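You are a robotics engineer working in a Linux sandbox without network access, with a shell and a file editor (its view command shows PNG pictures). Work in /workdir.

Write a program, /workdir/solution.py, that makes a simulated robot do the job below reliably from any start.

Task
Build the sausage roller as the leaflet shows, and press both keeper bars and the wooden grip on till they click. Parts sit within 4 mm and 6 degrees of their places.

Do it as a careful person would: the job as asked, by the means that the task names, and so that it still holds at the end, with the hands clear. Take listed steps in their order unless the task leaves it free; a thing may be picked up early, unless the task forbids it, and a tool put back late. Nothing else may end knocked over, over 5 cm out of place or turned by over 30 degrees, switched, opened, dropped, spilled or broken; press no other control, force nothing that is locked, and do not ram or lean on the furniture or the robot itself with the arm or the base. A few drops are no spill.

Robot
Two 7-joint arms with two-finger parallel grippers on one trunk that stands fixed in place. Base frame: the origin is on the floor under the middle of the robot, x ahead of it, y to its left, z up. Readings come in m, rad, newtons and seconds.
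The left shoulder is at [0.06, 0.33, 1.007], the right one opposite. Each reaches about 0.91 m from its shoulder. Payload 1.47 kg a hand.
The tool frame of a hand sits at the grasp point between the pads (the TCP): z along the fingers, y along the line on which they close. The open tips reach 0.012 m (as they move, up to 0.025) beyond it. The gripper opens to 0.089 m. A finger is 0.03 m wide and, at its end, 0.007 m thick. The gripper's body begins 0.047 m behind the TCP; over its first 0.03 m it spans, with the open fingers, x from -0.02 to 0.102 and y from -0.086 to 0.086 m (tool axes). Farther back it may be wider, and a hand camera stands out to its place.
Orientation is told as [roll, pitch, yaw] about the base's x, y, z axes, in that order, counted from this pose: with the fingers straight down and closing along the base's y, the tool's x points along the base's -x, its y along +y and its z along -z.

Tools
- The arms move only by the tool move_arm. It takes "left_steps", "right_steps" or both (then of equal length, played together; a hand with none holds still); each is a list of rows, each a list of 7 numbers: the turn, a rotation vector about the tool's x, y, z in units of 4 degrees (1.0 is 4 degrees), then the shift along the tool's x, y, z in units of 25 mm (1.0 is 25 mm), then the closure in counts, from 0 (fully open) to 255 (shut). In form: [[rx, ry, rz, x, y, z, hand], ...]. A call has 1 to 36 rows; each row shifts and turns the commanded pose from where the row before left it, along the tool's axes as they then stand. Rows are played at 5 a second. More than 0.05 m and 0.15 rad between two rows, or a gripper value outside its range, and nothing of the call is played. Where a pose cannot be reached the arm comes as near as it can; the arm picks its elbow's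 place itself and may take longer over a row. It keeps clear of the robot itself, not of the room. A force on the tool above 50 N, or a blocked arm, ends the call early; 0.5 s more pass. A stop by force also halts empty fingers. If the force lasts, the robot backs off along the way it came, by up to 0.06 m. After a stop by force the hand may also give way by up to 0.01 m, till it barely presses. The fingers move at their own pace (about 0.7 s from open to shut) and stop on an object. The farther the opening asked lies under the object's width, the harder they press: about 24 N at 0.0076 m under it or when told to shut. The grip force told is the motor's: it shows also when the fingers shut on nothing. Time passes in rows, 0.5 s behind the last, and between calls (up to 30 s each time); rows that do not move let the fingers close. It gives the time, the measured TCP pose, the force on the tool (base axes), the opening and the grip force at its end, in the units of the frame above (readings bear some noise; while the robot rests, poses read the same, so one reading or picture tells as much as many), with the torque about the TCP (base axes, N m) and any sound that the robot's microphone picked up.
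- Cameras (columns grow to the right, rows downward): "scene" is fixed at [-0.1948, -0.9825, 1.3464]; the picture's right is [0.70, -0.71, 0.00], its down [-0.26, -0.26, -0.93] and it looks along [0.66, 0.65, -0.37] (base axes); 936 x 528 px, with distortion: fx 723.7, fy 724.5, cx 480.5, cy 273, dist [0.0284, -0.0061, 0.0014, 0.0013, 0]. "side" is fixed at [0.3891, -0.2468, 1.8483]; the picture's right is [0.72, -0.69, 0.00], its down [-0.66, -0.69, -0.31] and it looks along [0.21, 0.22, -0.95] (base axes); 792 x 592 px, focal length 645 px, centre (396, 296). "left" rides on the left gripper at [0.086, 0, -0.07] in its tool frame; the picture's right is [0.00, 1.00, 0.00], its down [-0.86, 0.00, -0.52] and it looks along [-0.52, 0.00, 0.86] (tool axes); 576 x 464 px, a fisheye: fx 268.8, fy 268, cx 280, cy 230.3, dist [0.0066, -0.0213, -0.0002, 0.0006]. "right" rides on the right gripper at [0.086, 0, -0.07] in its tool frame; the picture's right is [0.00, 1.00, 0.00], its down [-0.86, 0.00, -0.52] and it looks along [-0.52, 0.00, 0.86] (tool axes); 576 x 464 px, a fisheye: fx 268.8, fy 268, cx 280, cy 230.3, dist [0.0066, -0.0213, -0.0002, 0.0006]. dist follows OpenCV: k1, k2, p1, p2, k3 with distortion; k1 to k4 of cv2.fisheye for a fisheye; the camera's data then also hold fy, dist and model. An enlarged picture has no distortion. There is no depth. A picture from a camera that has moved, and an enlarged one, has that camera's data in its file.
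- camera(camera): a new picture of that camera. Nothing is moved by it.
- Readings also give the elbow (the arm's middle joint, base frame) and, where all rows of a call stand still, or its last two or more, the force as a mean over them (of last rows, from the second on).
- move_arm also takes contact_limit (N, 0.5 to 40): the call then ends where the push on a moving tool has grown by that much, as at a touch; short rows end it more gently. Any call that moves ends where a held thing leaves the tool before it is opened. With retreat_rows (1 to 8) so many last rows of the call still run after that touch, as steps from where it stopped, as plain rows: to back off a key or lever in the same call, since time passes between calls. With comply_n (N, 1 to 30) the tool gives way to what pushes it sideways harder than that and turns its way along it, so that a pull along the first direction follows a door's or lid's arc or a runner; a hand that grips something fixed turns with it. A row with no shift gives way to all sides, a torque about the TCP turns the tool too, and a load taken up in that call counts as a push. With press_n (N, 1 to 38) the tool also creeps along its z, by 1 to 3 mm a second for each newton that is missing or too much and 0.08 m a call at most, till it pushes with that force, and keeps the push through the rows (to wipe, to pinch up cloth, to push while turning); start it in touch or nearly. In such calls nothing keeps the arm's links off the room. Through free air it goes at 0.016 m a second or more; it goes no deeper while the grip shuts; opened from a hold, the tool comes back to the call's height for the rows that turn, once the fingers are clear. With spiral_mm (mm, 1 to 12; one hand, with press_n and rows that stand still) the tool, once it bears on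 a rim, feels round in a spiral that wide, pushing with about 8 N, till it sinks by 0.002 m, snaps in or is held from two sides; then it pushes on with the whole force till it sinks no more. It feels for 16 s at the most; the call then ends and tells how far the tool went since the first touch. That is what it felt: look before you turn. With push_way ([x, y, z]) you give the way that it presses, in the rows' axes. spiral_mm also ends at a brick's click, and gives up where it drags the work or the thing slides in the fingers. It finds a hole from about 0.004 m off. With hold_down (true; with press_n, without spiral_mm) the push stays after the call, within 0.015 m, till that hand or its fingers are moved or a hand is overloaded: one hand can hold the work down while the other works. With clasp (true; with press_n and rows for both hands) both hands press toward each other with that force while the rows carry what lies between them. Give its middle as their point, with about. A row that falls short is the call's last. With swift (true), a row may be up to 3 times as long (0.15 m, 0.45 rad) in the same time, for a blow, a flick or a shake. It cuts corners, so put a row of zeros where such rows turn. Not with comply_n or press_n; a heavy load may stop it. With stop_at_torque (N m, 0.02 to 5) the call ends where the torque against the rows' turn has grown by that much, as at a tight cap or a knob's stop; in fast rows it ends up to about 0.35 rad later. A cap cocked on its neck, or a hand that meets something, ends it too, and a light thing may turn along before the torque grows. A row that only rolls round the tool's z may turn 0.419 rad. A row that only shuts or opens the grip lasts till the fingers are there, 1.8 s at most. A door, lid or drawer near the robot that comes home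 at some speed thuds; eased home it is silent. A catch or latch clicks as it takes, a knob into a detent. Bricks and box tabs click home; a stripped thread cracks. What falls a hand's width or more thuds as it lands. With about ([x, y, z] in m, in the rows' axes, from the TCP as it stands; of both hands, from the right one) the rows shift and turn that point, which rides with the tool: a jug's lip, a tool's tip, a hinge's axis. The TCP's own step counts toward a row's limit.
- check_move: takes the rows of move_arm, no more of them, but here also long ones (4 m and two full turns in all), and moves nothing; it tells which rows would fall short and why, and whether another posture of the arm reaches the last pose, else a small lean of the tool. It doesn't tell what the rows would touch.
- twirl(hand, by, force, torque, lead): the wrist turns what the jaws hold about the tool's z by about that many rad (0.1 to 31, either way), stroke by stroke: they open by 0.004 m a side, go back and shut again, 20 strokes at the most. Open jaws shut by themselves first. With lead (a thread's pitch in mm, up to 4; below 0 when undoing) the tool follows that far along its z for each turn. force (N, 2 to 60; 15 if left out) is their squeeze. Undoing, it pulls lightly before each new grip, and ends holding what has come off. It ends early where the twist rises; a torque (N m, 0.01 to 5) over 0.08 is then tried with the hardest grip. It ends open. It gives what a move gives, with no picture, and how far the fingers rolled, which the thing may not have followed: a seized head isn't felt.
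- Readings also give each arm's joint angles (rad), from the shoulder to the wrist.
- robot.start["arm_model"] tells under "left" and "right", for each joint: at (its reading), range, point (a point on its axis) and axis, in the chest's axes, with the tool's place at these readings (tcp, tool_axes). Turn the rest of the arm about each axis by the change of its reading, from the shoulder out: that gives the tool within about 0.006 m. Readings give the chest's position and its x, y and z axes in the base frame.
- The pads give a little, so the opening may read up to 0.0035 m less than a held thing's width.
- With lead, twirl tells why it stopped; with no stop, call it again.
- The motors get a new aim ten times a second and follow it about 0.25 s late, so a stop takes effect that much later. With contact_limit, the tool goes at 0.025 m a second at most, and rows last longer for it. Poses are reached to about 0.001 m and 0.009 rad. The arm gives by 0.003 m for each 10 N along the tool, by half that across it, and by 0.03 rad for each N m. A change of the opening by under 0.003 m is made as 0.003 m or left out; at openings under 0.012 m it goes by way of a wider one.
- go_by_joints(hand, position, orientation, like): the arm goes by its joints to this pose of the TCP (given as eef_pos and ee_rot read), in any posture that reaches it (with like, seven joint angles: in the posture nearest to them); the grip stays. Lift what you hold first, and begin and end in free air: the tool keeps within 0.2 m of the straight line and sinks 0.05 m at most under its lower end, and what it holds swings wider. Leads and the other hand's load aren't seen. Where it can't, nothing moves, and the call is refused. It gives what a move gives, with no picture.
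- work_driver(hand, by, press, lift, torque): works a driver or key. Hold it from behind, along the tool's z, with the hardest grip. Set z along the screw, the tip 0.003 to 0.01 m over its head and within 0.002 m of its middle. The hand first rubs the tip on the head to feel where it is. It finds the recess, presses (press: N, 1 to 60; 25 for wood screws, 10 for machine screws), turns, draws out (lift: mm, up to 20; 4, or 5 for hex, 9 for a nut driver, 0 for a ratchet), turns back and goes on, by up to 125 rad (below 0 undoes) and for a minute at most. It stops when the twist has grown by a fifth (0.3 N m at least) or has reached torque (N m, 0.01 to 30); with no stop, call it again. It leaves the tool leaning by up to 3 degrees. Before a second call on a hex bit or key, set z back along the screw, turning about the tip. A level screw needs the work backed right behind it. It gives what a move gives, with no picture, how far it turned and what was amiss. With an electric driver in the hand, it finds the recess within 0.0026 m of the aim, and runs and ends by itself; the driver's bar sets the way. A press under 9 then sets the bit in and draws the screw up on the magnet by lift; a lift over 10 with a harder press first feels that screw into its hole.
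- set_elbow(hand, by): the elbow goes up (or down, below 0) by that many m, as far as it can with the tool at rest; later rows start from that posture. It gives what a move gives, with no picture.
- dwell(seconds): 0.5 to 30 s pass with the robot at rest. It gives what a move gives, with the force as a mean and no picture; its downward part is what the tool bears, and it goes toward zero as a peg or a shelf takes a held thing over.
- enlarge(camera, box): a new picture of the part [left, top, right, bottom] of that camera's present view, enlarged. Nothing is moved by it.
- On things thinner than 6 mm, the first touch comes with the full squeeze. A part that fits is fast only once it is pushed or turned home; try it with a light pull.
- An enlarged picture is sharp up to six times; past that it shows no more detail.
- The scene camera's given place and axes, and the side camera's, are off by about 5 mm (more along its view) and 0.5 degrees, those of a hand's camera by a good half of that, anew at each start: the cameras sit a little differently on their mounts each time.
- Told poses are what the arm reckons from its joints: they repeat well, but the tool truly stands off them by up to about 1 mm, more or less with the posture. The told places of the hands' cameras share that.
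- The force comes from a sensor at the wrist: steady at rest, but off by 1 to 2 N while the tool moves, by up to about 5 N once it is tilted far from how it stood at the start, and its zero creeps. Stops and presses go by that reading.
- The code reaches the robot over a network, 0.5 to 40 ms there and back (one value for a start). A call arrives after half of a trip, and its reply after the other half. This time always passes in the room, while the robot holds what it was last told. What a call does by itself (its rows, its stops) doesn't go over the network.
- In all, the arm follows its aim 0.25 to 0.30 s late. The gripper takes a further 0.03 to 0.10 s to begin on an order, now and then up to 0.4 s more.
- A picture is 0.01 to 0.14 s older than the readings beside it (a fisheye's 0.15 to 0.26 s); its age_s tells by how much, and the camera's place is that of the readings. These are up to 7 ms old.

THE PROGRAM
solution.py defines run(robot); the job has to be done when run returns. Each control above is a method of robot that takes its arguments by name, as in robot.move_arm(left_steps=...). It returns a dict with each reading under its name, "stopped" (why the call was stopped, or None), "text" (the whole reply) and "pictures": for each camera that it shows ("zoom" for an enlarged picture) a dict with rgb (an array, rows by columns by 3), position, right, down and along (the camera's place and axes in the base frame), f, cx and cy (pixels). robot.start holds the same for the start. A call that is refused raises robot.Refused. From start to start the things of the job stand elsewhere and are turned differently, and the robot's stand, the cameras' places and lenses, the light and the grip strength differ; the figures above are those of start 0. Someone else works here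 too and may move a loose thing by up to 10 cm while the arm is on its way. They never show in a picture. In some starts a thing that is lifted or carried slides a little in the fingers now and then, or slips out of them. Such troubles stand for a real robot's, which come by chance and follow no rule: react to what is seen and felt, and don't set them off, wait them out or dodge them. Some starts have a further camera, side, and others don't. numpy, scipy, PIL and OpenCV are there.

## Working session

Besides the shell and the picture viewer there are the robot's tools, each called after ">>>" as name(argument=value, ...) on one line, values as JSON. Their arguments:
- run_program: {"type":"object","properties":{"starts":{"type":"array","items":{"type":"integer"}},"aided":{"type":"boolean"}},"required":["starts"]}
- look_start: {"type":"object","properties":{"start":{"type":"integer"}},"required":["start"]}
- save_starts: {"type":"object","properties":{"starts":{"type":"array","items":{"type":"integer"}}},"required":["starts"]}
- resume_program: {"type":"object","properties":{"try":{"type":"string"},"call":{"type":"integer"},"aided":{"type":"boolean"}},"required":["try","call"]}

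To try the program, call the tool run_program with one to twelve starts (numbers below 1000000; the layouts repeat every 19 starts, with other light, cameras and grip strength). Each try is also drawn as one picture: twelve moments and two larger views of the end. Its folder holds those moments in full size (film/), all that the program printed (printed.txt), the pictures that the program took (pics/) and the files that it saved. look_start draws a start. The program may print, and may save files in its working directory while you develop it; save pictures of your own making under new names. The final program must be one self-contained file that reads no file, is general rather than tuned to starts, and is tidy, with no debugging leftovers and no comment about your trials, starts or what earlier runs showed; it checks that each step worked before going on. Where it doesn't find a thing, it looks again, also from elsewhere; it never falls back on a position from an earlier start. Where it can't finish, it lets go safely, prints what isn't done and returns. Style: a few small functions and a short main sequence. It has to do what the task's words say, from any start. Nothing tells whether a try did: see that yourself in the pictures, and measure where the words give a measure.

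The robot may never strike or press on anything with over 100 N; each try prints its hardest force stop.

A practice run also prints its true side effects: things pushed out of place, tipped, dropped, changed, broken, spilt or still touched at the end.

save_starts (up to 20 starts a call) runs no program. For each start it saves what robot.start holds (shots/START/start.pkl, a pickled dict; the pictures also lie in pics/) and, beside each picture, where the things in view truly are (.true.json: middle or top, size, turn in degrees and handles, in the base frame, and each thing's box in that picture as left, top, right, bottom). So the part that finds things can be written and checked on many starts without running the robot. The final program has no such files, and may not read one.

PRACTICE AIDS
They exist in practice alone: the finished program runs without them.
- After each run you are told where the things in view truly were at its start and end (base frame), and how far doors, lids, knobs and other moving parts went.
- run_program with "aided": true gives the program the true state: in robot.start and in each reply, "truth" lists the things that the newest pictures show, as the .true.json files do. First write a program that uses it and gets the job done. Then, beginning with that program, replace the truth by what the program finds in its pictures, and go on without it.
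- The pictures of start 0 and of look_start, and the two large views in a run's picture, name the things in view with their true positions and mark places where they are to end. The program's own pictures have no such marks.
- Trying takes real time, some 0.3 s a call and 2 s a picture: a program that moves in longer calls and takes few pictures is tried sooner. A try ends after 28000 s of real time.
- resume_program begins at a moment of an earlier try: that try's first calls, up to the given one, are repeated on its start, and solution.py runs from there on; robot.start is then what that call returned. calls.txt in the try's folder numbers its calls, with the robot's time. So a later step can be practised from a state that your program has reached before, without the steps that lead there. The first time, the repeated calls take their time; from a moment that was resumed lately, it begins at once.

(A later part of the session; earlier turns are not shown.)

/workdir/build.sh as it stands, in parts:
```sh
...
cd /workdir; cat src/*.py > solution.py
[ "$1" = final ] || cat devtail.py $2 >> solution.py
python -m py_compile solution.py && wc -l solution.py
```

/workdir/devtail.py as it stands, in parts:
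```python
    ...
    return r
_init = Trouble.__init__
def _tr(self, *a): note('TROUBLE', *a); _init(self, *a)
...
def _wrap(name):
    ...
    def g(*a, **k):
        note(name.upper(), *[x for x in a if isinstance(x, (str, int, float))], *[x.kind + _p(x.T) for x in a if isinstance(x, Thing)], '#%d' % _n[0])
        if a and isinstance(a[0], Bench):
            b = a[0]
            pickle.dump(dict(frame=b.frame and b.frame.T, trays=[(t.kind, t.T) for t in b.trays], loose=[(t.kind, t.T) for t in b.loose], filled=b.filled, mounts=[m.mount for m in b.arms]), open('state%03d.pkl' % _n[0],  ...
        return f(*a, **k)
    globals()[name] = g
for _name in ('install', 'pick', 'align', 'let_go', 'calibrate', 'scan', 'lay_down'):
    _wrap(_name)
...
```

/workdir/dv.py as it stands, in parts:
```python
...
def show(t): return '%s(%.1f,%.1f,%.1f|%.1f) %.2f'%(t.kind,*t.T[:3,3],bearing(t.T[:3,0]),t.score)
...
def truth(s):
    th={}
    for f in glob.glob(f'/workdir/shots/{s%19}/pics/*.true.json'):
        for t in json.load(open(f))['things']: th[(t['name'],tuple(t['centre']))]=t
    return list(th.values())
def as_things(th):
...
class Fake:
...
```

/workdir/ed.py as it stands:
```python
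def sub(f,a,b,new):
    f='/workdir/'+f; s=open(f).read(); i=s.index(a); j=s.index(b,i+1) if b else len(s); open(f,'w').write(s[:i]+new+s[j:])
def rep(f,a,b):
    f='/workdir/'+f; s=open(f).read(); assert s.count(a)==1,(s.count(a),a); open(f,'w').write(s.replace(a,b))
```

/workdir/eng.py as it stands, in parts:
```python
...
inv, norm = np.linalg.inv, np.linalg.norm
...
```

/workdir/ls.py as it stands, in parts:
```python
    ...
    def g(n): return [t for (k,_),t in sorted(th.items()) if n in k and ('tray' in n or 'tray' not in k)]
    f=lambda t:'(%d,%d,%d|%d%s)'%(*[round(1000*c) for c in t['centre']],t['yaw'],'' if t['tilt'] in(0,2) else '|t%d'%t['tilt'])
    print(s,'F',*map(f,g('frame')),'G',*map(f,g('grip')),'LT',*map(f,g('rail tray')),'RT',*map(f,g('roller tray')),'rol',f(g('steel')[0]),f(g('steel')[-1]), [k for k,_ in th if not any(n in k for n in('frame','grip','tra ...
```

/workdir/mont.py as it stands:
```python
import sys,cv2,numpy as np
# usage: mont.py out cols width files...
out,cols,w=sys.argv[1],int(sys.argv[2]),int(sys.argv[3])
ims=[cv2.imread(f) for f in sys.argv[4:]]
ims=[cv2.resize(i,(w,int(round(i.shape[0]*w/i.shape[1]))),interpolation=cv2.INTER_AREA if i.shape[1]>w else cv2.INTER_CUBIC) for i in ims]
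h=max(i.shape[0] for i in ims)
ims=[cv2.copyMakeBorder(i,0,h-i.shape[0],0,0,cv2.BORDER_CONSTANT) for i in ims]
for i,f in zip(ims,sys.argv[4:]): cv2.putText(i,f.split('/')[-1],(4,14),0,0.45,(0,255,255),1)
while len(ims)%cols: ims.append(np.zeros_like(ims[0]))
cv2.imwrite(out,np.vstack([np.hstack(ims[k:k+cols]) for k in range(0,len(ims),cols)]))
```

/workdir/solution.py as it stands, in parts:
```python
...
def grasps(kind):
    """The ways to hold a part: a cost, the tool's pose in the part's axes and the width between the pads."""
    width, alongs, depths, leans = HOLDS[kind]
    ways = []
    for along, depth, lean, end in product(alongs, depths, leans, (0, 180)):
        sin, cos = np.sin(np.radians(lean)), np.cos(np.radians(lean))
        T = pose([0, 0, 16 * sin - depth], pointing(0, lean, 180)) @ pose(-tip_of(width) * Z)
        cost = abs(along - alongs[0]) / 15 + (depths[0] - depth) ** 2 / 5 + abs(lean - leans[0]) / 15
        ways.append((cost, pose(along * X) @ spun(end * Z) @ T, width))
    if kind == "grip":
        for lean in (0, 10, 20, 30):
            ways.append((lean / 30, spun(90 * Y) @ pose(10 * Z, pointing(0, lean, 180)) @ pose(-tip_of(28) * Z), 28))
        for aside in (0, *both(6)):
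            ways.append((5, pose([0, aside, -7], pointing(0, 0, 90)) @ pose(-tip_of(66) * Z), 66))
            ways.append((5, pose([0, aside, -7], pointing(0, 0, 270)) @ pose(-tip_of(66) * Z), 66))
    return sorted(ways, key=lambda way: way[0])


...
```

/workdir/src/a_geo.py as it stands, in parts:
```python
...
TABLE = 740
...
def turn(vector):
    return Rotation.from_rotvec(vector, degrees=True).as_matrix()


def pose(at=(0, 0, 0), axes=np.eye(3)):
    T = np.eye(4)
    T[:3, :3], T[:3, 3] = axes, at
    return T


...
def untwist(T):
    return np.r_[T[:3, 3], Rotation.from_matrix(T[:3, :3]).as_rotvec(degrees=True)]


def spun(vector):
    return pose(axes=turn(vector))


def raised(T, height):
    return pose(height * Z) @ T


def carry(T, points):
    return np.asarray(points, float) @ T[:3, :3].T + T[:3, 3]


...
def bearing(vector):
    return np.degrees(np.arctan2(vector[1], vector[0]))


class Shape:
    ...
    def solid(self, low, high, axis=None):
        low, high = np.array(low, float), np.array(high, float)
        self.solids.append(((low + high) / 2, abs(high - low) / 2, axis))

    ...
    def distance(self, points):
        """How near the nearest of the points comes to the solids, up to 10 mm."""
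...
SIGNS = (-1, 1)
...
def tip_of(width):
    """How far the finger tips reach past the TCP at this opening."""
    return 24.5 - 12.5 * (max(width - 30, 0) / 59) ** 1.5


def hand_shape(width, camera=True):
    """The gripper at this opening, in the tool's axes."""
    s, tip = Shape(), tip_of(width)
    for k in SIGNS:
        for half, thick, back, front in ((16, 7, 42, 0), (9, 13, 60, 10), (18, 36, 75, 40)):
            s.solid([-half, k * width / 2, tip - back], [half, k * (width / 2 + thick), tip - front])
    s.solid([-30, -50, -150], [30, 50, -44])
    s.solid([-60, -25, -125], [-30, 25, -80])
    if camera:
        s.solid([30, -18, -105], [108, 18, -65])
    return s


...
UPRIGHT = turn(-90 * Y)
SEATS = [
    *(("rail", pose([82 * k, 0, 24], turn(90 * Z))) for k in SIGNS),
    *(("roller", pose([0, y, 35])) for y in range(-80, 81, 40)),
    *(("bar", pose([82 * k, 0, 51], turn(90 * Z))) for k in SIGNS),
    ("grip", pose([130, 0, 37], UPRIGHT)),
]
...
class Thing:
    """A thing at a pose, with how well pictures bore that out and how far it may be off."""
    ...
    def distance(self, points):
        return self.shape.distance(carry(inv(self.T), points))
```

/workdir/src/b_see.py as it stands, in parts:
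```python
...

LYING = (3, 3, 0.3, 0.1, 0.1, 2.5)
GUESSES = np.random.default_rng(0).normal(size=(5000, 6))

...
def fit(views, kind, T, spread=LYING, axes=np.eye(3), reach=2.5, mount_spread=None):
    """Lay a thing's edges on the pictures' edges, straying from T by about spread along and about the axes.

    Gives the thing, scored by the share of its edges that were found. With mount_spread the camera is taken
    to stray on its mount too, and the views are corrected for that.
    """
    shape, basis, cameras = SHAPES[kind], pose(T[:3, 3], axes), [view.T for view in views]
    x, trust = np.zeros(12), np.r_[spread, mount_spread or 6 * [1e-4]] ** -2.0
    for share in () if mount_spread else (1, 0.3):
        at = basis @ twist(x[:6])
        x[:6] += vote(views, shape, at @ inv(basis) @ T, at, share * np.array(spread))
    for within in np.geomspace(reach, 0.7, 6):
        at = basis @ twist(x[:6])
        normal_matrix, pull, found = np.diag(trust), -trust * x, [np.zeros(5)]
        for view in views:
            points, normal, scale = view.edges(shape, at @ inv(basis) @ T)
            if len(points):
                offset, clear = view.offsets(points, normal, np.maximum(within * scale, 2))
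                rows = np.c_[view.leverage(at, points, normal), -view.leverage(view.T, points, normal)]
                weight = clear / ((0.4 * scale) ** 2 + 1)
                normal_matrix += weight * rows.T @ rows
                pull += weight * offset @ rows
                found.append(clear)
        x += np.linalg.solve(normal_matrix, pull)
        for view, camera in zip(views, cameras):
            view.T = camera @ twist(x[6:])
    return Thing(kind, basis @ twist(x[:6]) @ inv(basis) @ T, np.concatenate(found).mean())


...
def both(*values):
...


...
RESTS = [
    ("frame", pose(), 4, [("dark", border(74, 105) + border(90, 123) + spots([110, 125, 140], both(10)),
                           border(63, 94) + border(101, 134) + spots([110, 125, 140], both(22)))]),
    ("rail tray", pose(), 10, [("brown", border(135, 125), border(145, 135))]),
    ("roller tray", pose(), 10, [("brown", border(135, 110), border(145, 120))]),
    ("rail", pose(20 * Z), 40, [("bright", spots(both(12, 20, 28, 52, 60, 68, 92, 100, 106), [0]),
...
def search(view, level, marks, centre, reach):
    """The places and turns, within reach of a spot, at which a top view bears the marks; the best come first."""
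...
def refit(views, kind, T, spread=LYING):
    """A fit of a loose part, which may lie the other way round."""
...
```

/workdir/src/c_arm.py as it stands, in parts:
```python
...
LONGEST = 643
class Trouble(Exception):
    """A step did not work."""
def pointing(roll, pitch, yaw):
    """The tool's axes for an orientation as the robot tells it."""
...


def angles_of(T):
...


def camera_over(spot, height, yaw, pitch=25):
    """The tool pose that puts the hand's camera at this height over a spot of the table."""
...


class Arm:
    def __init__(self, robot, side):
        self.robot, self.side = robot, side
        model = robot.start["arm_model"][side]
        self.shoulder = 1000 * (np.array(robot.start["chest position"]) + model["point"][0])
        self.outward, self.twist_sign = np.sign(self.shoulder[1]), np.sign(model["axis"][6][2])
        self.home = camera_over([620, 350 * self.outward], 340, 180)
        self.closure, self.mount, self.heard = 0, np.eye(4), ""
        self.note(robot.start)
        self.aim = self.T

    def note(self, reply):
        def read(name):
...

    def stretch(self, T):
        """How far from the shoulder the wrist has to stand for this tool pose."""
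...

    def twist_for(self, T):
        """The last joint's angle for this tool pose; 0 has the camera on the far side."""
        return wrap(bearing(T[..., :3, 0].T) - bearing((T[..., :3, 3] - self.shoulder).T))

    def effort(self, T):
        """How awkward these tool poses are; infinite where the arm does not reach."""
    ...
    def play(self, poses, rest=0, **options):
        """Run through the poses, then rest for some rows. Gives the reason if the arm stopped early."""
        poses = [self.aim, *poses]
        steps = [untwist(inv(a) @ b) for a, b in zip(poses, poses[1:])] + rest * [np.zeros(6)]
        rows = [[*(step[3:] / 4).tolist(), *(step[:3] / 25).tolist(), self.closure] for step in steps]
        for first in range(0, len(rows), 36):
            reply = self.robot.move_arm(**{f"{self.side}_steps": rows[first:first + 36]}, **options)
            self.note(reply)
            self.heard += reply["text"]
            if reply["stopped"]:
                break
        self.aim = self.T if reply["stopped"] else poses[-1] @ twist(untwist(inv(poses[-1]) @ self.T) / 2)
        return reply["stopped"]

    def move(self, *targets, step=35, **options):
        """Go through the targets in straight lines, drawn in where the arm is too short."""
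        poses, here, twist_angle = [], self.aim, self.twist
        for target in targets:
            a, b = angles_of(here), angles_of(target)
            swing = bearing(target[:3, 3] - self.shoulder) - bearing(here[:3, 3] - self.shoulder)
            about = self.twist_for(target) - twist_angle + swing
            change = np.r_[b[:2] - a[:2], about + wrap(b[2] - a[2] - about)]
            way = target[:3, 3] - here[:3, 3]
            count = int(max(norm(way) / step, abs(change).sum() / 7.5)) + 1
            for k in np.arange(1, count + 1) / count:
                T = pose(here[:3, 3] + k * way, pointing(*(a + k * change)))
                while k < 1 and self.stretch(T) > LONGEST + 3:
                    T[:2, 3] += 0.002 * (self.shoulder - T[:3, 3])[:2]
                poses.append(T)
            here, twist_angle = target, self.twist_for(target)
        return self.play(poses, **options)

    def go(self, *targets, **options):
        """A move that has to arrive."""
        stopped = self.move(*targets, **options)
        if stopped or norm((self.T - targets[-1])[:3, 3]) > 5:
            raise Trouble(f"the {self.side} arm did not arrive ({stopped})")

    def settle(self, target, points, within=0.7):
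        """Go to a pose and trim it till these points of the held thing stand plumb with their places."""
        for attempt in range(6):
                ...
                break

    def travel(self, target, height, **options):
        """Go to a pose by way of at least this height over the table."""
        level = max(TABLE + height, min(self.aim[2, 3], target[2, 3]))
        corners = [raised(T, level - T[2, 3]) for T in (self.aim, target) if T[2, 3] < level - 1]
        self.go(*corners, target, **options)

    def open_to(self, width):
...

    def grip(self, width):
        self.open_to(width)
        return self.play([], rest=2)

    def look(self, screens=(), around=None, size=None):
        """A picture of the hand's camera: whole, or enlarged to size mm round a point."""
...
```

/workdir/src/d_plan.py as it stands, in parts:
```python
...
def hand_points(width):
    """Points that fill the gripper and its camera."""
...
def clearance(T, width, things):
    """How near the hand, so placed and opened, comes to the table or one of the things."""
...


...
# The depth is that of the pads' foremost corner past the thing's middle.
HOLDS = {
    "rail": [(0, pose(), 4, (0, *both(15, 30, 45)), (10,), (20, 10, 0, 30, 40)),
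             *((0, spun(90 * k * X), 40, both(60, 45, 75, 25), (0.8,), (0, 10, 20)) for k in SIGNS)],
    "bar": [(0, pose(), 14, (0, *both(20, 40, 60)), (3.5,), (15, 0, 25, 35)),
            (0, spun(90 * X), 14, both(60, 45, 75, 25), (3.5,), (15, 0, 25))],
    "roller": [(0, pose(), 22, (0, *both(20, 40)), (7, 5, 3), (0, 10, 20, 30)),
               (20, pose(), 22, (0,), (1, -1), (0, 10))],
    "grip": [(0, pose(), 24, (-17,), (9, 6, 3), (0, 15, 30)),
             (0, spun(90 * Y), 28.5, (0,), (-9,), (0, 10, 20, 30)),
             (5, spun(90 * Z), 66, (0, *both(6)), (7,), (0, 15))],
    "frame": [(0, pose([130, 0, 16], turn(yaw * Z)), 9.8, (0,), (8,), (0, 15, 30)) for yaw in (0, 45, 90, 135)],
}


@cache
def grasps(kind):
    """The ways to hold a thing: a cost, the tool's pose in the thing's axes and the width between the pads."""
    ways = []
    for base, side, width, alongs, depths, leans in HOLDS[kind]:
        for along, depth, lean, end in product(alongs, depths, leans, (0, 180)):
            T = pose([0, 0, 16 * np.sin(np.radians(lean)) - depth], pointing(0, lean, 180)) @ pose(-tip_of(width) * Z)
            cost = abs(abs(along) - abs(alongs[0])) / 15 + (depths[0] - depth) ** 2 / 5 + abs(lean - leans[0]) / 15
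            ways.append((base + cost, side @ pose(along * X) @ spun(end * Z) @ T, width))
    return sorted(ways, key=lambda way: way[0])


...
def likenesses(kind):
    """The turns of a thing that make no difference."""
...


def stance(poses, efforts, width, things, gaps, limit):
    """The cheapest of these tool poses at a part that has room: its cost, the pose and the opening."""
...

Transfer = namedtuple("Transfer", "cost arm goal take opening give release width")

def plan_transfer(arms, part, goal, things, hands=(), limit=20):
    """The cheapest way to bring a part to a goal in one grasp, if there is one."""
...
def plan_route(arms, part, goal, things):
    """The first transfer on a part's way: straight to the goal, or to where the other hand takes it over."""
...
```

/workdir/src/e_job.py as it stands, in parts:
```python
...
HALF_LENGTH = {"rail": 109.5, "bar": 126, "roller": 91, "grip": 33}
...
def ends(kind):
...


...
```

```bash
cd /workdir && cp src/e_job.py tmp/e_job_old.py && cat > src/e_find.py <<'EOF'
# Finding things

LEAST = {"frame": 0.3, "rail tray": 0.22, "roller tray": 0.22, "rail": 0.45, "bar": 0.5, "roller": 0.3, "grip": 0.4}
PARTS = ("rail", "roller", "bar", "grip")


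class Bench:
    """What is known of the things on the table."""

    def __init__(self, robot):
        self.arms = [Arm(robot, "left"), Arm(robot, "right")]
        self.frame, self.trays, self.loose, self.filled = None, [], [], []

    def built(self):
        return [self.frame, *(Thing(SEATS[seat][0], self.frame.T @ SEATS[seat][1]) for seat in self.filled)]

    def things(self, but=None):
        return [thing for thing in self.built() + self.trays + self.loose if thing is not but]

    def hands(self, but):
        return [Thing("hand", arm.T, shape=hand_shape(arm.width)) for arm in self.arms if arm is not but]

    def missing(self, *kinds):
        return [seat for seat, (kind, _) in enumerate(SEATS) if kind in kinds and seat not in self.filled]

    def found(self, kind):
        """The loose parts of a kind; where there seem to be too many, the surest."""
        parts = sorted((part for part in self.loose if part.kind == kind), key=lambda part: -part.score)
        return parts[:len(self.missing(kind))]

    def support(self, spot):
        """The height of the table or tray floor at a spot."""
        return TABLE + 4 * any(tray.distance(np.array([[spot[0], spot[1], TABLE + 2]])) < 0 for tray in self.trays)


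def detect(bench, view, kinds):
    """The things of these kinds that a view shows on the table under it, the surest first."""
    found, eye = [], view.T[:3, 3]
    for kind, rest, height, marks in RESTS:
        if kind in kinds:
            for paint, spot, yaw in search(view, TABLE + 2 + height, marks, [700, eye[1]], 230):
                if paint > LEAST[kind] + 0.2:
                    floor = bench.support(spot) if kind in PARTS else TABLE
                    spot = spot + (eye - spot) * (floor + height - spot[2]) / (eye - spot)[2]
                    found.append(refit([view], kind, pose([*spot[:2], floor], turn(yaw * Z)) @ rest))
                    found[-1].score *= paint
    return sorted((thing for thing in found if thing.score > LEAST[thing.kind]), key=lambda thing: -thing.score)


def overlaps(part, things, margin=1.5):
    core = carry(part.T, np.linspace(*0.9 * ends(part.kind), 41))
    return any(thing.distance(core) < margin for thing in things)


def scan(bench, arm, T):
    """Look over the table from a tool pose and note the loose parts seen there, each after a closer look."""
    arm.travel(T, 150, rest=3)
    view = arm.look()
    for part in detect(bench, view, [kind for kind in PARTS if bench.missing(kind)]):
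        if not overlaps(part, bench.loose):
            closer = arm.look(around=part.T[:3, 3], size=2.2 * HALF_LENGTH[part.kind] + 40)
            part = refit([closer], part.kind, part.T)
            if part.score > 0.5 and not overlaps(part, bench.built() + bench.loose):
                bench.loose.append(part)


def over_middle(arm):
    return camera_over([600, 20 * arm.outward], 320, 180 - 30 * arm.outward)


def find_frame(bench, arm):
    """Look for the frame from over the middle of the table, then from each side."""
    for shift in (0, 150, -120):
        arm.travel(pose(shift * arm.outward * Y) @ over_middle(arm), 150, rest=3)
        view = arm.look()
        for frame in detect(bench, view, ["frame"])[:1]:
            bench.frame = Thing("frame", pose([*frame.T[:2, 3], TABLE], turn(bearing(frame.T[:, 0]) * Z)), doubt=LYING)
            return view
    raise Trouble("the frame was not found")


def calibrate(bench, arm):
    """Find how the hand's camera sits on its mount, from four different views of the frame."""
    views = [arm.look(), find_frame(bench, arm)]
    for yaw in (-120, 60):
        spot = bench.frame.T[:2, 3] + [-50, 40 * arm.outward]
        arm.go(pose([min(spot[0], 630), spot[1], TABLE + 190], pointing(0, 0, 180 + yaw * arm.outward)), rest=3)
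        views.append(arm.look())
    arm.go(arm.home, rest=3)
    told = views[0].T
    for reach in (14, 14, 8, 4):
        frame = fit(views, "frame", bench.frame.T, (9, 9, 0.01, 0.01, 0.01, 3), reach=reach,
                    mount_spread=(3, 3, 4, 0.3, 0.3, 0.3))
        bench.frame.T = frame.T
    if frame.score < 0.6:
        raise Trouble(f"the {arm.side} camera could not be calibrated")
    arm.mount, arm.calibrated = inv(told) @ views[0].T, True


def find_trays(bench):
    """One tray stands on each side; which is which shows by their sizes."""
    left, right = (detect(bench, arm.look(), ["rail tray", "roller tray"]) for arm in bench.arms)
    pairs = [pair for pair in product(left, right) if pair[0].kind != pair[1].kind]
    bench.trays = list(max(pairs, key=lambda pair: pair[0].score + pair[1].score, default=left[:1] + right[:1]))


def survey(bench):
    """Find the frame, the trays and the loose parts afresh. Both hands begin and end at home."""
    left, right = bench.arms
    for arm in bench.arms:
        if not arm.calibrated:
            calibrate(bench, arm)
    find_trays(bench)
    bench.loose = []
    for arm in bench.arms:
        scan(bench, arm, arm.home)
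    for arm, T in ((left, over_middle(left)), *((arm, pose(240 * arm.outward * Y) @ arm.home) for arm in bench.arms)):
        if all(len(bench.found(kind)) == len(bench.missing(kind)) for kind in PARTS):
            break
        scan(bench, arm, T)
        arm.go(arm.home, rest=3)


EOF
cat > src/f_job.py <<'EOF'
# Handling

ENTRY = {"rail": 40, "roller": 12, "bar": 10, "grip": 24}
HELD = (3, 0.5, 3, 1, 3, 1)
SEEN_AGAIN = (3, 3, 0.5, 0.1, 0.1, 1)


def close_views(arm, kind, T, screens):
    """Pictures of a part at the hand: a whole one, and enlarged ones of its ends."""
    spots, size = ([T[:3, 3]], 100) if kind == "grip" else (carry(T, 0.88 * ends(kind)), 80)
    return [arm.look(screens), *(arm.look(screens, spot, size) for spot in spots)]


def ease(arm, *targets, limit=6):
    """Move slowly till something is touched. Gives how far above the last target the hand is."""
    arm.move(*targets, step=2.5, contact_limit=limit, rest=1)
    return (arm.T - targets[-1])[2, 3]


def pick(bench, part, plan):
    """Grasp a part after a close look at it. Gives the plan as it then stands."""
    arm = plan.arm
    for _ in range(3):
        arm.open_to(plan.opening)
        arm.travel(plan.take @ pose(-45 * Z), 110, rest=3)
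        views = close_views(arm, part.kind, part.T, bench.things(part) + bench.hands(arm))
        seen = refit(views, part.kind, part.T, part.doubt)
        if seen.score < 0.5:
            raise Trouble(f"a {part.kind} is not where it was seen")
        part.T, before = seen.T, plan.take
        plan = plan_transfer([arm], part, plan.goal, bench.things(part), bench.hands(arm), plan.cost + 12)
        if plan is None:
            raise Trouble(f"a {part.kind} cannot be grasped")
        if norm(untwist(inv(before) @ plan.take)) < 20:
            break
    arm.open_to(plan.opening)
    arm.settle(plan.take @ pose(-30 * Z), [25 * Z], 0.8)
    if ease(arm, plan.take, limit=5) > 2.5:
        raise Trouble(f"something is in the way of a {part.kind}")
    arm.grip(max(plan.width - 9, 0))
    if not arm.holds() or arm.width > plan.width + 4:
        raise Trouble(f"the grasp missed a {part.kind}")
    bench.loose = [other for other in bench.loose if other is not part]
    arm.held, arm.origin = inv(arm.T) @ part.T, arm.T
    return plan


def carry_to(arm, target):
    """Lift the held part clear, and carry it with its lowest point above the frame."""
    arm.go(raised(arm.aim, 25), step=8)
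    arm.travel(target, 110 + max(arm.held[2, 3] - 20, 0) * 2, rest=3)


def let_go(arm, opening):
    arm.grip(opening)
    arm.origin = None
    arm.go(arm.aim @ pose(-45 * Z), step=10, rest=3)


def hand_over(bench, kind, first, goal):
    """Bring the held part to the meeting place, where the other hand takes it. Gives that hand's plan."""
    giver = first.arm
    taker = bench.arms[giver is bench.arms[0]]
    taker.travel(taker.home, 150)
    carry_to(giver, first.give)
    part = Thing(kind, giver.T @ giver.held, doubt=FREE)
    part.T = find_held(giver, kind, close_views(giver, kind, part.T, [])).T
    plan = plan_transfer([taker], part, goal, bench.things(), bench.hands(taker), 30)
    if plan is None:
        raise Trouble(f"a {kind} cannot be handed over")
    plan = pick(bench, part, plan)
    taker.origin = pose(giver.origin[:3, 3] + 30 * Z, plan.give[:3, :3])
    let_go(giver, giver.width + 12)
    giver.go(giver.home)
    return plan


def lay_down(bench, part, plan):
    plan = pick(bench, part, plan)
    carry_to(plan.arm, raised(plan.give, 25))
    ease(plan.arm, raised(plan.give, 0.5))
    let_go(plan.arm, plan.release + 4)
    scan(bench, plan.arm, plan.arm.home)


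def lay_aside(bench, part, goal):
    """Move a part to a free place from which it can be brought to the goal."""
    others = bench.things(part)
    rests = [rest for kind, rest, *_ in RESTS if kind == part.kind]
    trays = sorted(bench.trays, key=lambda tray: norm((tray.T - part.T)[:3, 3]))
    for tray, (x, y), yaw, rest in product(trays, spots((0, -40), (0, *both(45))), (0, 90, 180, 270), rests):
        spot = Thing(part.kind, pose(carry(tray.T, [x, y, 4]), turn(yaw * Z)) @ rest)
        if not overlaps(spot, [thing for thing in others if thing is not tray], 9):
            plan = plan_transfer(bench.arms, part, spot.T, others, limit=30)
            if plan and plan_route(bench.arms, spot, goal, others):
                return lay_down(bench, part, plan)
    raise Trouble(f"there is no way to bring a {part.kind} to its seat")


def draw_nearer(bench, thing):
    """Slide a thing that lies too far off toward the robot."""
    plan = plan_transfer(bench.arms, thing, thing.T, bench.things(thing), limit=45)
    if plan is None:
        raise Trouble(f"a {thing.kind} is out of reach")
    arm = pick(bench, thing, plan).arm
    arm.origin = None
    arm.move(pose(-40 * X) @ arm.aim, step=2.5, contact_limit=20, rest=2)
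    let_go(arm, plan.opening)
    return arm


# Assembling

def find_held(arm, kind, views):
    """Where the held part is; it may have slid or turned in the fingers."""
    best = Thing(kind, arm.T @ arm.held, 0)
    for slide, sink, tilt in product((0, *both(10)), (0, 8), (0, *both(8))):
        start = arm.T @ pose([slide, 0, sink + 15], turn(tilt * Y)) @ pose(-15 * Z) @ arm.held
        part = fit(views, kind, fit(views, kind, start, HELD, arm.T[:3, :3]).T, HELD, arm.T[:3, :3])
        best = max(best, part, key=lambda thing: thing.score)
        if best.score > 0.68:
            break
    if best.score < 0.5:
        raise Trouble(f"the held {kind} is not seen")
    arm.held = inv(arm.T) @ best.T
    return best


def astray(bench, views, part, place):
    """How far the part's ends are off a place in the frame's axes, with the frame seen anew: across, and up."""
    for view in views:
        view.screens += [(thing.shape, thing.T) for thing in [part, *bench.built()[1:]]]
    frame = fit(views, "frame", bench.frame.T, SEEN_AGAIN)
    if frame.score < 0.55:
        raise Trouble("the frame is not where it was seen")
    bench.frame.T = frame.T
    off = carry(part.T, ends(part.kind)) - carry(frame.T @ place, ends(part.kind))
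    return norm(off[:, :2], axis=1).max(), off[:, 2].max()


def align(bench, arm, kind, place):
    """Bring the held part to a place in the frame's axes, by sight."""
    for attempt in range(4):
        views = close_views(arm, kind, arm.T @ arm.held, [])
        miss, _ = astray(bench, views, find_held(arm, kind, views), place)
        if miss > 0.6 or not attempt:
            arm.settle(bench.frame.T @ place @ inv(arm.held), carry(arm.held, ends(kind)))
        if attempt and miss < 1.5:
            break


def is_seated(bench, arm, kind, seat):
    """Whether the hand's camera shows a part in the seat; one that is yet to click may stand higher."""
    views = close_views(arm, kind, bench.frame.T @ seat, [])
    part = fit(views, kind, bench.frame.T @ seat, (2, 2, 2, 1, 1, 1))
    across, up = astray(bench, views, part, seat)
    return part.score > 0.5 and across < 3 and up < {"bar": 6, "grip": 18}.get(kind, 3)


def slanted(end, back, height, angle):
    """A rail's pose against its seat, with the foot of one end drawn back and raised, and the other end higher."""
    foot = np.array([109.5 * end, 0, -20])
    return pose(foot + [-back * end, 0, height], turn(angle * end * Y)) @ pose(-foot)


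def enter_rail(bench, arm, seat, overshoot):
    """One end goes into its slot first and up against the post; then the other end has room."""
    end = np.sign(arm.held[0, 0])
    align(bench, arm, "rail", seat @ slanted(end, 3, 46, 3))
    start = arm.aim @ arm.held @ inv(slanted(end, 3, 46, 3))
    stages = [(3, 35, 3), (-overshoot, 35, 3), (-overshoot, 35, 1.5), (-overshoot, 35, 0), (0.4, 30, 0), (0.4, 1, 0)]
    return ease(arm, *(start @ slanted(end, *stage) @ inv(arm.held) for stage in stages))


def insert(bench, arm, kind, seat):
    """Lower the held part into its seat; where it catches, lift it and try again."""
    for attempt in range(4):
        if kind == "rail":
            short = enter_rail(bench, arm, seat, 0.2 + 0.3 * attempt)
        else:
            align(bench, arm, kind, raised(seat, ENTRY[kind] + 5))
            short = ease(arm, raised(arm.aim, -ENTRY[kind] - 4.5))
        if short < ENTRY[kind] - 4 and is_seated(bench, arm, kind, seat):
            return
        arm.go(raised(arm.aim, ENTRY[kind] + 10 - short), step=5, rest=3)
    raise Trouble(f"a {kind} does not go into its seat")


def press_home(arm, top):
    """Press straight down on a point with the shut fingers till there is a click."""
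    touch = pose(top, arm.aim[:3, :3]) @ pose([14 * np.sign(arm.aim[2, 0]), 0, -tip_of(0)])
    arm.grip(0)
    arm.settle(raised(touch, 22), [25 * Z], 1)
    ease(arm, touch, limit=3)
    arm.clicked = False
    for force in (24, 30, 37):
        if not arm.clicked:
            arm.play([], rest=8, press_n=force, push_way=(-Z @ arm.T[:3, :3]).tolist())
    arm.go(raised(arm.aim, 45), step=6, rest=2)
    if not arm.clicked:
        raise Trouble("there was no click")


def choose(bench, kind, goal):
    """A loose part for a goal and its first transfer. Gives None where something had to be moved first."""
    parts = sorted(bench.found(kind), key=lambda part: (-round(part.T[2, 3] / 15), part.T[0, 3]))
    if not parts:
        raise Trouble(f"no {kind} was found")
    if not plan_transfer(bench.arms, Thing(kind, goal), goal, bench.built(), limit=30):
        find_frame(bench, draw_nearer(bench, bench.frame))
        return None
    for part in parts:
        if plan := plan_route(bench.arms, part, goal, bench.things(part)):
            return part, plan
    if plan_transfer(bench.arms, parts[0], parts[0].T, bench.things(parts[0])):
        lay_aside(bench, parts[0], goal)
    else:
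        arm = draw_nearer(bench, parts[0])
        scan(bench, arm, arm.home)
    return None


def install(bench, kind):
    """Put a part of this kind into the farthest seat that lacks one, or take a step toward that."""
    shoulder = bench.arms[kind == "roller"].shoulder
    index = max(bench.missing(kind), key=lambda seat: norm((bench.frame.T @ SEATS[seat][1])[:3, 3] - shoulder))
    goal = bench.frame.T @ SEATS[index][1]
    if not (choice := choose(bench, kind, goal)):
        return
    plan = pick(bench, *choice)
    if plan.goal is not goal:
        plan = hand_over(bench, kind, plan, goal)
    arm, options = plan.arm, goal @ likenesses(kind)
    seat = inv(bench.frame.T) @ options[np.argmin(norm((options - plan.give @ arm.held)[:, :3, :3], axis=(1, 2)))]
    carry_to(arm, raised(plan.give, ENTRY[kind] + 14))
    insert(bench, arm, kind, seat)
    let_go(arm, plan.release)
    if not is_seated(bench, arm, kind, seat):
        raise Trouble(f"a {kind} did not stay in its seat")
    if kind in ("bar", "grip"):
        press_home(arm, (bench.frame.T @ seat)[:3, 3] + (7 if kind == "bar" else 33) * Z)
    bench.filled.append(index)


def withdraw(bench):
    """Set down whatever is held where it came from, and bring both hands home."""
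    for arm in sorted(bench.arms, key=lambda arm: arm.origin is not None):
        arm.play([], rest=1)
        if arm.origin is not None and arm.holds():
            carry_to(arm, raised(arm.origin, 30))
            ease(arm, raised(arm.origin, -20))
        if arm.T[2, 3] < TABLE + 150:
            let_go(arm, arm.width + 8)
        arm.travel(arm.home, 150, rest=3)


def run(robot):
    bench = Bench(robot)
    for _ in range(8):
        try:
            withdraw(bench)
            survey(bench)
            for _ in range(25):
                if todo := bench.missing(*PARTS):
                    install(bench, SEATS[todo[0]][0])
            break
        except (Trouble, robot.Refused) as trouble:
            print(f"Looking again: {trouble}")
    withdraw(bench)
    todo = [SEATS[seat][0] for seat in bench.missing(*PARTS)]
    print(f"Not done; still to be fitted: {', '.join(todo)}" if todo else "The sausage roller is built.")
EOF
rm src/e_job.py
cat > p.py <<'EOF'
from ed import *
rep('src/b_see.py','LYING = (3, 3, 0.3, 0.1, 0.1, 2.5)','LYING = (3, 3, 0.3, 0.1, 0.1, 2.5)\nFREE = (3, 3, 3, 2, 2, 2)')
rep('src/b_see.py','np.concatenate(found).mean())','np.concatenate(found).mean(), spread)')
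rep('src/c_arm.py','''        self.closure, self.mount, self.heard = 0, np.eye(4), ""
''','''        self.closure, self.mount, self.calibrated, self.clicked = 0, np.eye(4), False, False
        self.held = self.origin = None
''')
rep('src/c_arm.py','''            self.heard += reply["text"]
''','''            self.clicked |= any(word in str(reply.get("heard")) for word in ("snap", "click"))
''')
rep('src/c_arm.py','''        stopped = self.move(*targets, **options)
        if stopped or''','''        stopped = self.move(*targets, **options)
        if not stopped and norm((self.T - targets[-1])[:3, 3]) > 3:
            self.play([], rest=2)
            self.aim = self.T
            stopped = self.move(targets[-1], step=10, rest=3)
        if stopped or''')
rep('src/c_arm.py','''    def grip(self, width):''','''    def holds(self):
        return self.width > 89.9 - 0.352 * self.closure + 1.5

    def grip(self, width):''')
rep('src/c_arm.py','''        corners = [raised(T, level - T[2, 3]) for T in (self.aim, target) if T[2, 3] < level - 1]
''','''        corners = [self.drawn_in(raised(T, level - T[2, 3])) for T in (self.aim, target) if T[2, 3] < level - 1]
''')
rep('src/c_arm.py','''                while k < 1 and self.stretch(T) > LONGEST + 3:
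                    T[:2, 3] += 0.002 * (self.shoulder - T[:3, 3])[:2]
                poses.append(T)
''','''                poses.append(self.drawn_in(T) if k < 1 else T)
''')
rep('src/c_arm.py','''    def twist_for(''','''    def drawn_in(self, T):
        while self.stretch(T) > LONGEST + 4:
            T = pose(0.002 * (self.shoulder - T[:3, 3]) * [1, 1, 0]) @ T
        return T

    def twist_for(''')
rep('devtail.py',"('install', 'pick', 'align', 'let_go', 'calibrate', 'scan', 'lay_down')","('install', 'pick', 'align', 'let_go', 'calibrate', 'scan', 'lay_down', 'hand_over', 'draw_nearer', 'is_seated', 'press_home', 'withdraw', 'survey')")
rep('devtail.py',"_init = Trouble","""_astray = astray
def astray(*a):
    r = _astray(*a); note('    astray %.1f %.1f' % r); return r
_init = Trouble""")
rep('devtail.py',"mounts=[m.mount for m in b.arms])","mounts=[m.mount for m in b.arms], arms=[(m.held, m.origin, m.closure) for m in b.arms])")
EOF
python p.py; cat > t6.py <<'EOF'
from dv import *
def ang(T): return '%d,%d,%d'%tuple(angles_of(T).round())
for s in map(int,sys.argv[1:]):
    arms=[Arm(Fake(s),k) for k in('left','right')]; th=as_things(truth(s)); F=[t for t in th if t.kind=='frame'][0]
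    out=[]; t0=time.time()
    if s==10: F.T=pose(-40*X)@F.T; p=plan_transfer(arms,F,F.T,[t for t in th if t is not F],limit=45); out.append('frame %s %s'%(p.arm.side,ang(p.take)))
    seats=sorted(SEATS,key=lambda k:(PARTS.index(k[0]),-norm((F.T@k[1])[:2,3]-arms[k[0]=='roller'].shoulder[:2])))
    for kind,seat in seats:
        part=min([t for t in th if t.kind==kind and t.score==1],key=lambda t:t.T[0,3]+(t.T[1,3] if kind!='roller' else 0))
        th.remove(part); goal=F.T@seat
        p=plan_route(arms,part,goal,th)
        if p is None:
            q=plan_transfer(arms,part,part.T,th); out.append(kind+(':LAY' if q else ':DRAG'))
            if not q:
                q=plan_transfer(arms,part,part.T,th,limit=45); out.append(q and '%.0f[%s]'%(q.cost,ang(q.take)) or 'NONE'); part.T=pose(-40*X)@part.T; p=plan_route(arms,part,goal,th)
        if p and (p.cost>6 or kind=='grip'):
            out.append('%s:%s%.0f[%d w%d %s>%s]'%(kind[:2],p.arm.side[0],p.cost,round(carry(inv(part.T)@p.take,24*Z)[0]),p.width,ang(p.take),ang(p.give)))
            if p.goal is not goal:
                q=plan_transfer([a for a in arms if a is not p.arm],Thing(kind,p.goal),goal,th,[Thing('hand',p.give,shape=hand_shape(p.width))]); out.append('@%s %.0f[%s>%s]'%(p.goal[:2,3].round(),q.cost,ang(q.take),ang(q.give)))
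        th.append(Thing(kind,goal,.5))
    print(s,'%.0fs'%(time.time()-t0),' '.join(out))
EOF
(python t6.py 0 1 2 3 4 5 6 7 8 9 > tmp/a.txt &  python t6.py 10 11 12 13 14 15 16 17 18 > tmp/b.txt; wait); cat tmp/a.txt tmp/b.txt
```

```text
0 11s ro:r24[0 w22 20,0,-102>0,0,180] @[ 640. -200.] 10[47,14,-166>-5,20,77] gr:l5[-17 w24 0,27,78>0,-15,-90] @[640. 200.] 1[0,55,-90>0,10,-156]
1 9s ro:r26[0 w22 25,0,-102>0,0,180] @[ 640. -200.] 9[47,14,-166>-5,20,-179] gr:l1[-17 w24 0,3,77>0,45,90] @[640. 200.] 5[-47,42,-166>0,20,-152]
2 2s gr:l2[-17 w24 0,3,101>0,45,90] @[640. 200.] 0[0,45,-90>0,0,-158]
3 2s gr:l1[-17 w24 0,3,117>0,45,90] @[640. 200.] 5[-47,42,-166>0,20,-156]
4 2s gr:l1[-17 w24 0,3,-132>0,45,90] @[640. 195.] 0[0,45,-90>0,0,-164]
5 2s gr:l1[-17 w24 0,3,123>0,45,90] @[640. 200.] 5[-47,42,-166>0,20,-146]
6 2s gr:l2[-17 w24 0,3,-94>0,45,90] @[640. 196.] 0[0,45,-90>0,0,-158]
7 3s gr:l4[-17 w24 0,27,144>0,-15,-90] @[640. 200.] 7[-47,42,-166>0,20,-152]
8 5s gr:l12[-17 w24 -11,26,76>0,-15,-90] @[640. 184.] 1[0,55,-90>0,10,-146]
9 2s gr:l5[-17 w24 0,27,96>0,-15,-90] @[640. 200.] 1[0,55,-90>0,10,-162]
10 4s frame left 0,0,172 rail:LAY gr:l0[10 w28 0,0,168>0,0,142]
11 1s gr:l1[-17 w24 0,3,-140>0,45,90] @[640. 200.] 0[0,45,-90>0,0,-158]
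12 1s gr:l2[-17 w24 0,3,159>0,45,90] @[640. 177.] 0[0,45,-90>0,0,-165]
13 3s gr:l2[-17 w24 0,3,69>0,45,90] @[640. 200.] 5[-47,42,-166>0,20,-146]
14 2s gr:l1[-17 w24 0,3,69>0,45,90] @[640. 200.] 6[-38,3,139>0,30,-142]
15 23s roller:DRAG NONE ro:r24[0 w22 -20,0,90>0,0,180] @[ 640. -200.] 10[47,14,-166>-5,20,89] gr:l2[-17 w24 0,4,-148>0,45,90] @[640. 200.] 0[0,45,-90>0,0,-159]
16 2s gr:l2[-17 w24 0,4,173>0,45,90] @[640. 151.] 0[0,45,-90>0,0,-166]
17 1s gr:l1[-17 w24 0,3,95>0,45,90] @[640. 136.] 0[0,45,-90>0,0,-164]
18 1s gr:l1[-17 w24 0,3,164>0,45,90] @[640. 200.] 0[0,45,-90>0,0,-160]
```

```bash
cd /workdir && cat > t9.py <<'EOF'
from dv import *
def ang(T): return '%d,%d,%d'%tuple(angles_of(T).round())
s=10
arms=[Arm(Fake(s),k) for k in('left','right')]; th=as_things(truth(s)); F=[t for t in th if t.kind=='frame'][0]
print(arms[0].shoulder)
for sh in [(0,0),(-40,0),(-45,0),(-35,20),(-40,22),(-30,30)]:
  for dy in (0,10):
    T=pose([*sh,0])@F.T@spun(dy*Z)
    r=[]
    for kind,seat in (SEATS[0],SEATS[7]):
        for a in arms:
            r.append(min(a.stretch(T@seat@likenesses(kind)@g).min() for c,g,w in grasps(kind) if w<20 and (T@seat@g)[2,2]<-.6))
    print(sh,dy,np.round(r))
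for s in (0,1,15):
    th=as_things(truth(s)); r=max([t for t in th if t.kind=='roller'],key=lambda t:t.T[0,3]); a=arms[1]
    tray=[t for t in th if t.kind=='roller tray']
    print(s,show(r),*map(show,tray))
    for roll in (15,20,25,30,35,40):
        o=[]
        for depth in (3,1,-1,-3):
          for lean in (0,):
            g=pose([0,0,16*np.sin(np.radians(lean))-depth],pointing(0,lean,180))@pose(-24.5*Z)
            Ts=[r.T@spun(k*roll*X)@g for k in SIGNS]; T=min(Ts,key=a.stretch)
            o.append('%.0f c%.1f/%.1f'%(a.stretch(T),clearance(T,22,tray),clearance(T,28,tray)))
        print('  ',roll,o)
EOF
python t9.py; python mont.py tmp/m.png 2 700 shots/10/pics/000_scene.png shots/15/pics/000_scene.png
```

```text
[  60.1  330.2 1006.9]
(0, 0) 0 [709. 628. 709. 627.]
(0, 0) 10 [670. 667. 670. 666.]
(-40, 0) 0 [670. 588. 670. 587.]
(-40, 0) 10 [632. 627. 631. 626.]
(-45, 0) 0 [666. 583. 665. 582.]
(-45, 0) 10 [627. 622. 626. 621.]
(-35, 20) 0 [670. 595. 670. 594.]
(-35, 20) 10 [632. 634. 631. 633.]
(-40, 22) 0 [665. 590. 665. 589.]
(-40, 22) 10 [626. 629. 626. 628.]
(-30, 30) 0 [673. 601. 672. 600.]
(-30, 30) 10 [634. 640. 634. 639.]
0 roller(852.0,-415.0,751.0|78.0) 1.00 roller tray(662.0,-341.0,740.0|8.0) 1.00
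   15 ['654 c3.4/2.7', '654 c5.4/4.6', '653 c7.3/6.5', '652 c9.2/7.6']
   20 ['634 c2.0/1.0', '634 c3.9/2.9', '633 c5.8/4.8', '632 c7.7/6.6']
   25 ['616 c0.7/-0.6', '615 c2.5/1.2', '614 c4.3/3.0', '613 c6.1/4.8']
   30 ['600 c-0.6/-2.1', '599 c1.1/-0.4', '598 c2.9/1.4', '597 c4.6/3.1']
   35 ['586 c-1.8/-3.5', '585 c-0.1/-1.9', '584 c1.5/-0.2', '582 c3.1/1.4']
   40 ['575 c-2.9/-4.8', '573 c-1.3/-3.3', '572 c0.2/-1.7', '570 c1.7/-0.2']
1 roller(882.0,-391.0,751.0|78.0) 1.00
   15 ['682 c3.4/2.7', '682 c5.4/4.6', '681 c7.3/6.5', '680 c9.2/8.5']
   20 ['662 c2.0/1.0', '662 c3.9/2.9', '661 c5.8/4.8', '660 c7.7/6.6']
   25 ['644 c0.7/-0.6', '643 c2.5/1.2', '642 c4.3/3.0', '642 c6.1/4.8']
   30 ['628 c-0.6/-2.1', '627 c1.1/-0.4', '626 c2.9/1.4', '625 c4.6/3.1']
   35 ['614 c-1.8/-3.5', '613 c-0.1/-1.9', '612 c1.5/-0.2', '610 c3.1/1.4']
   40 ['603 c-2.9/-4.8', '601 c-1.3/-3.3', '600 c0.2/-1.7', '598 c1.7/-0.2']
15 roller(904.0,-360.0,751.0|-90.0) 1.00 roller tray(661.0,-337.0,740.0|6.0) 1.00
   15 ['702 c3.4/2.7', '701 c5.4/4.6', '701 c7.3/6.5', '700 c9.2/8.5']
   20 ['682 c2.0/1.0', '681 c3.9/2.9', '680 c5.8/4.8', '680 c7.7/6.6']
   25 ['664 c0.7/-0.6', '663 c2.5/1.2', '662 c4.3/3.0', '661 c6.1/4.8']
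   30 ['647 c-0.6/-2.1', '646 c1.1/-0.4', '645 c2.9/1.4', '644 c4.6/3.1']
   35 ['633 c-1.8/-3.5', '632 c-0.1/-1.9', '631 c1.5/-0.2', '629 c3.1/1.4']
   40 ['622 c-2.9/-4.8', '620 c-1.3/-3.3', '619 c0.2/-1.7', '617 c1.7/-0.2']
```

```bash
cd /workdir && cat > p.py <<'EOF'
from ed import *
sub('src/d_plan.py','Transfer = ',None,'''Transfer = namedtuple("Transfer", "cost arm goal take opening give release width waiting")


def plan_transfer(arms, part, goal, things, holding=(), waiting=(), limit=20):
    """The cheapest way to bring a part to a goal in one grasp, clear of a hand that holds it or waits for it."""
    best = None
    for (cost, grasp, width), arm in product(grasps(part.kind), arms):
        takes, gives = (T @ likenesses(part.kind) @ grasp for T in (part.T, goal))
        taking, giving = arm.effort(takes), arm.effort(gives)
        take = stance(takes, taking, width, [*things, *holding], (8, 5, 2.5), limit - cost - giving.min())
        if take[1] is not None:
            give = stance(gives, giving, width, [*things, *waiting], (4, 2.5), limit - cost - take[0])
            if give[1] is not None:
                best = Transfer(cost + take[0] + give[0], arm, goal, *take[1:], *give[1:], width, waiting)
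                limit = best.cost - 0.3
    return best


def meetings(part, taker):
    """Poses in the air at which a hand may take a part over: tipped toward that hand, or lengthwise to it."""
    tipped = turn(-45 * taker.outward * X) @ (UPRIGHT if part.kind == "grip" else np.eye(3))
    for x, share, axes in product((640, 580), (1, 0), (tipped, turn(90 * Z))):
        yield pose([x, share * np.clip(part.T[1, 3], -200, 200), TABLE + 110], axes)


def plan_route(arms, part, goal, things):
    """The first transfer on a part's way: straight to the goal, or to where the other hand takes it over."""
    if direct := plan_transfer(arms, part, goal, things):
        return direct
    for giver, taker in (arms, arms[::-1]):
        if plan_transfer([giver], part, part.T, things):
            for meeting in meetings(part, taker):
                if second := plan_transfer([taker], Thing(part.kind, meeting), goal, things):
                    waiting = [Thing("hand", second.take, shape=hand_shape(second.width + 20, margin=6))]
                    if first := plan_transfer([giver], part, meeting, things, waiting=waiting):
                        return first
    return None


''')
rep('src/a_geo.py','def hand_shape(width, camera=True):','def hand_shape(width, camera=True, margin=0):')
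rep('src/a_geo.py','''        s.solid([30, -18, -105], [108, 18, -65])
''','''        s.solid([30, -18, -105], [108, 18, -65])
    s.solids = [(centre, half + margin, axis) for centre, half, axis in s.solids]
''')
sub('src/d_plan.py','HOLDS = {','@cache\ndef grasps','''HOLDS = {
    "rail": [(0, pose(), 4, (0, *both(15, 30, 45, 60, 75)), (10,), (20, 10, 0, 30, 40)),
             *((0, spun(90 * k * X), 40, (0, *both(20, 40, 55, 70, 85)), (0.8,), (0, 10, 20)) for k in SIGNS)],
    "bar": [(0, spun(roll * X), 14, (0, *both(20, 40, 60, 80)), (3.5,), (15, 0, 25, 35)) for roll in (0, 90)],
    "roller": [(0, pose(), 22, (0, *both(20, 40)), (7, 5, 3, 1.5), (0, 10, 20, 30)),
               (10, pose(), 22, (0,), (7, -1, -3), (0,))],
    "grip": [(0, pose(), 24, (-17, -22), (9, 6, 3), (0, 15, 30)),
             (0, spun(90 * Y), 28.5, (0,), (-9,), (0, 10, 20, 30)),
             (5, spun(90 * Z), 66, (0, *both(6)), (7,), (0, 15))],
    "frame": [(0, pose([130, 0, 16], turn(yaw * Z)), 9.8, (0,), (8,), (0, 15, 30)) for yaw in (0, 45, 90, 135)],
}


''')
rep('src/d_plan.py','''               (10, pose(), 22, (0,), (7, -1, -3), (0,))],''','''               (20, pose(), 22, (0,), (0, -1.5, -3), (0,))],''')
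rep('src/d_plan.py','abs(abs(along) - abs(alongs[0])) / 15','abs(along - alongs[0]) / 15')
rep('src/f_job.py','bench.hands(arm), plan.cost + 12)','bench.hands(arm), plan.waiting,\n                             plan.cost + 12)')
rep('src/f_job.py','bench.things(), bench.hands(taker), 30)','bench.things(), bench.hands(taker), limit=30)')
rep('src/f_job.py','''    if ease(arm, plan.take, limit=5) > 2.5:
        raise''','''    shallow = carry(plan.take, hand_points(plan.opening))[:, 2].min() < bench.support(part.T[:, 3]) + 3
    if ease(arm, raised(plan.take, -3 * shallow), limit=5) > 2.5 + 3 * shallow:
        raise''')
sub('src/f_job.py','def draw_nearer','# Assembling','''def draw_nearer(bench, thing, distance):
    """Slide a thing that lies too far off toward the robot. Gives the arm that did it."""
    plan = plan_transfer(bench.arms, thing, thing.T, bench.things(thing), limit=45)
    if plan is None:
        raise Trouble(f"a {thing.kind} is out of reach")
    arm = pick(bench, thing, plan).arm
    arm.origin = None
    arm.move(pose([-distance, 0, 1]) @ arm.aim, step=2.5, contact_limit=20, rest=2)
    let_go(arm, arm.width + 5)
    return arm


''')
sub('src/f_job.py','    if plan_transfer(bench.arms, parts[0], parts[0].T','def install','''    part, others = parts[0], bench.things(parts[0])
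    if plan_transfer(bench.arms, part, part.T, others):
        lay_aside(bench, part, goal)
    else:
        plans = {d: plan_transfer(bench.arms, Thing(kind, pose(-d * X) @ part.T), goal, others) for d in range(20, 70, 10)}
        arm = draw_nearer(bench, part, min(plans, key=lambda d: plans[d].cost if plans[d] else np.inf))
        scan(bench, arm, arm.home)
    return None


''')
rep('src/f_job.py','draw_nearer(bench, bench.frame))','draw_nearer(bench, bench.frame, 35))')
s=open('t6.py').read()
s=s.replace("    if s==10: F.T","    if s==100: F.T").replace("part.T=pose(-40*X)@part.T; p=plan_route(arms,part,goal,th)","pl={d:plan_transfer(arms,Thing(kind,pose(-d*X)@part.T),goal,th) for d in range(20,70,10)}; out.append(str({d:p and round(p.cost) for d,p in pl.items()}))")
open('t6.py','w').write(s)
EOF
python p.py; (python t6.py 0 1 2 3 4 5 6 7 8 9 > tmp/a.txt &  python t6.py 10 11 12 13 14 15 16 17 18 > tmp/b.txt; wait); cat tmp/a.txt tmp/b.txt
```

```text
0 6s ro:r11[0 w22 20,0,-102>0,0,-101] gr:l13[-22 w24 0,12,78>0,-30,-90] @[640. 200.] 0[0,45,-90>0,0,-156]
1 4s roller:DRAG 30[25,0,-102] {20: 11, 30: 10, 40: 8, 50: 8, 60: 6} gr:l1[-17 w24 0,3,77>0,45,90] @[640. 200.] 5[-47,42,-166>0,20,-152]
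2 2s gr:l3[-22 w24 0,3,101>0,45,90] @[640. 200.] 0[0,45,-90>0,0,-158]
3 2s gr:l1[-17 w24 0,3,117>0,45,90] @[640. 200.] 5[-47,42,-166>0,20,-156]
4 2s gr:l1[-22 w24 0,3,-132>0,45,90] @[640. 195.] 0[0,45,-90>0,0,-164]
5 2s gr:l1[-17 w24 0,3,123>0,45,90] @[640. 200.] 5[-47,42,-166>0,20,-146]
6 2s gr:l6[-17 w24 0,3,-94>0,45,90] @[640. 196.] 0[0,45,-90>0,0,-158]
7 3s gr:l7[-22 w24 5,12,145>0,-30,-90] @[640. 200.] 5[-47,42,-166>0,20,-152]
8 4s gr:l4[-22 w24 0,4,-98>0,45,90] @[640. 184.] 1[0,55,-90>0,10,-146]
9 4s gr:l12[-22 w24 0,12,96>0,-30,-90] @[640. 200.] 0[0,45,-90>0,0,-162]
10 4s ra:l7[-75 w4 0,40,-177>0,40,90] @[640. 200.] 3[0,40,-90>0,40,-98] ba:r6[-40 w14 0,35,-177>0,35,-98] gr:l0[10 w28 0,0,168>0,0,142]
11 2s gr:l1[-22 w24 0,3,-140>0,45,90] @[640. 200.] 0[0,45,-90>0,0,-158]
12 2s gr:l3[-22 w24 0,3,159>0,45,90] @[640. 177.] 0[0,45,-90>0,0,-165]
13 3s gr:l2[-17 w24 0,3,69>0,45,90] @[640. 200.] 5[-47,42,-166>0,20,-146]
14 3s gr:l5[-22 w24 0,-3,-111>0,-45,-90] @[640. 200.] 6[-18,-12,112>0,30,-142]
15 13s roller:DRAG 36[-35,0,90] {20: None, 30: None, 40: 11, 50: 11, 60: 8} gr:l3[-22 w24 0,4,-148>0,45,90] @[640. 200.] 0[0,45,-90>0,0,-159]
16 2s gr:l3[-22 w24 0,4,173>0,45,90] @[640. 151.] 0[0,45,-90>0,0,-166]
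17 2s gr:l1[-22 w24 0,3,95>0,45,90] @[640. 136.] 0[0,45,-90>0,0,-164]
18 1s gr:l1[-22 w24 0,3,164>0,45,90] @[640. 200.] 0[0,45,-90>0,0,-160]
```

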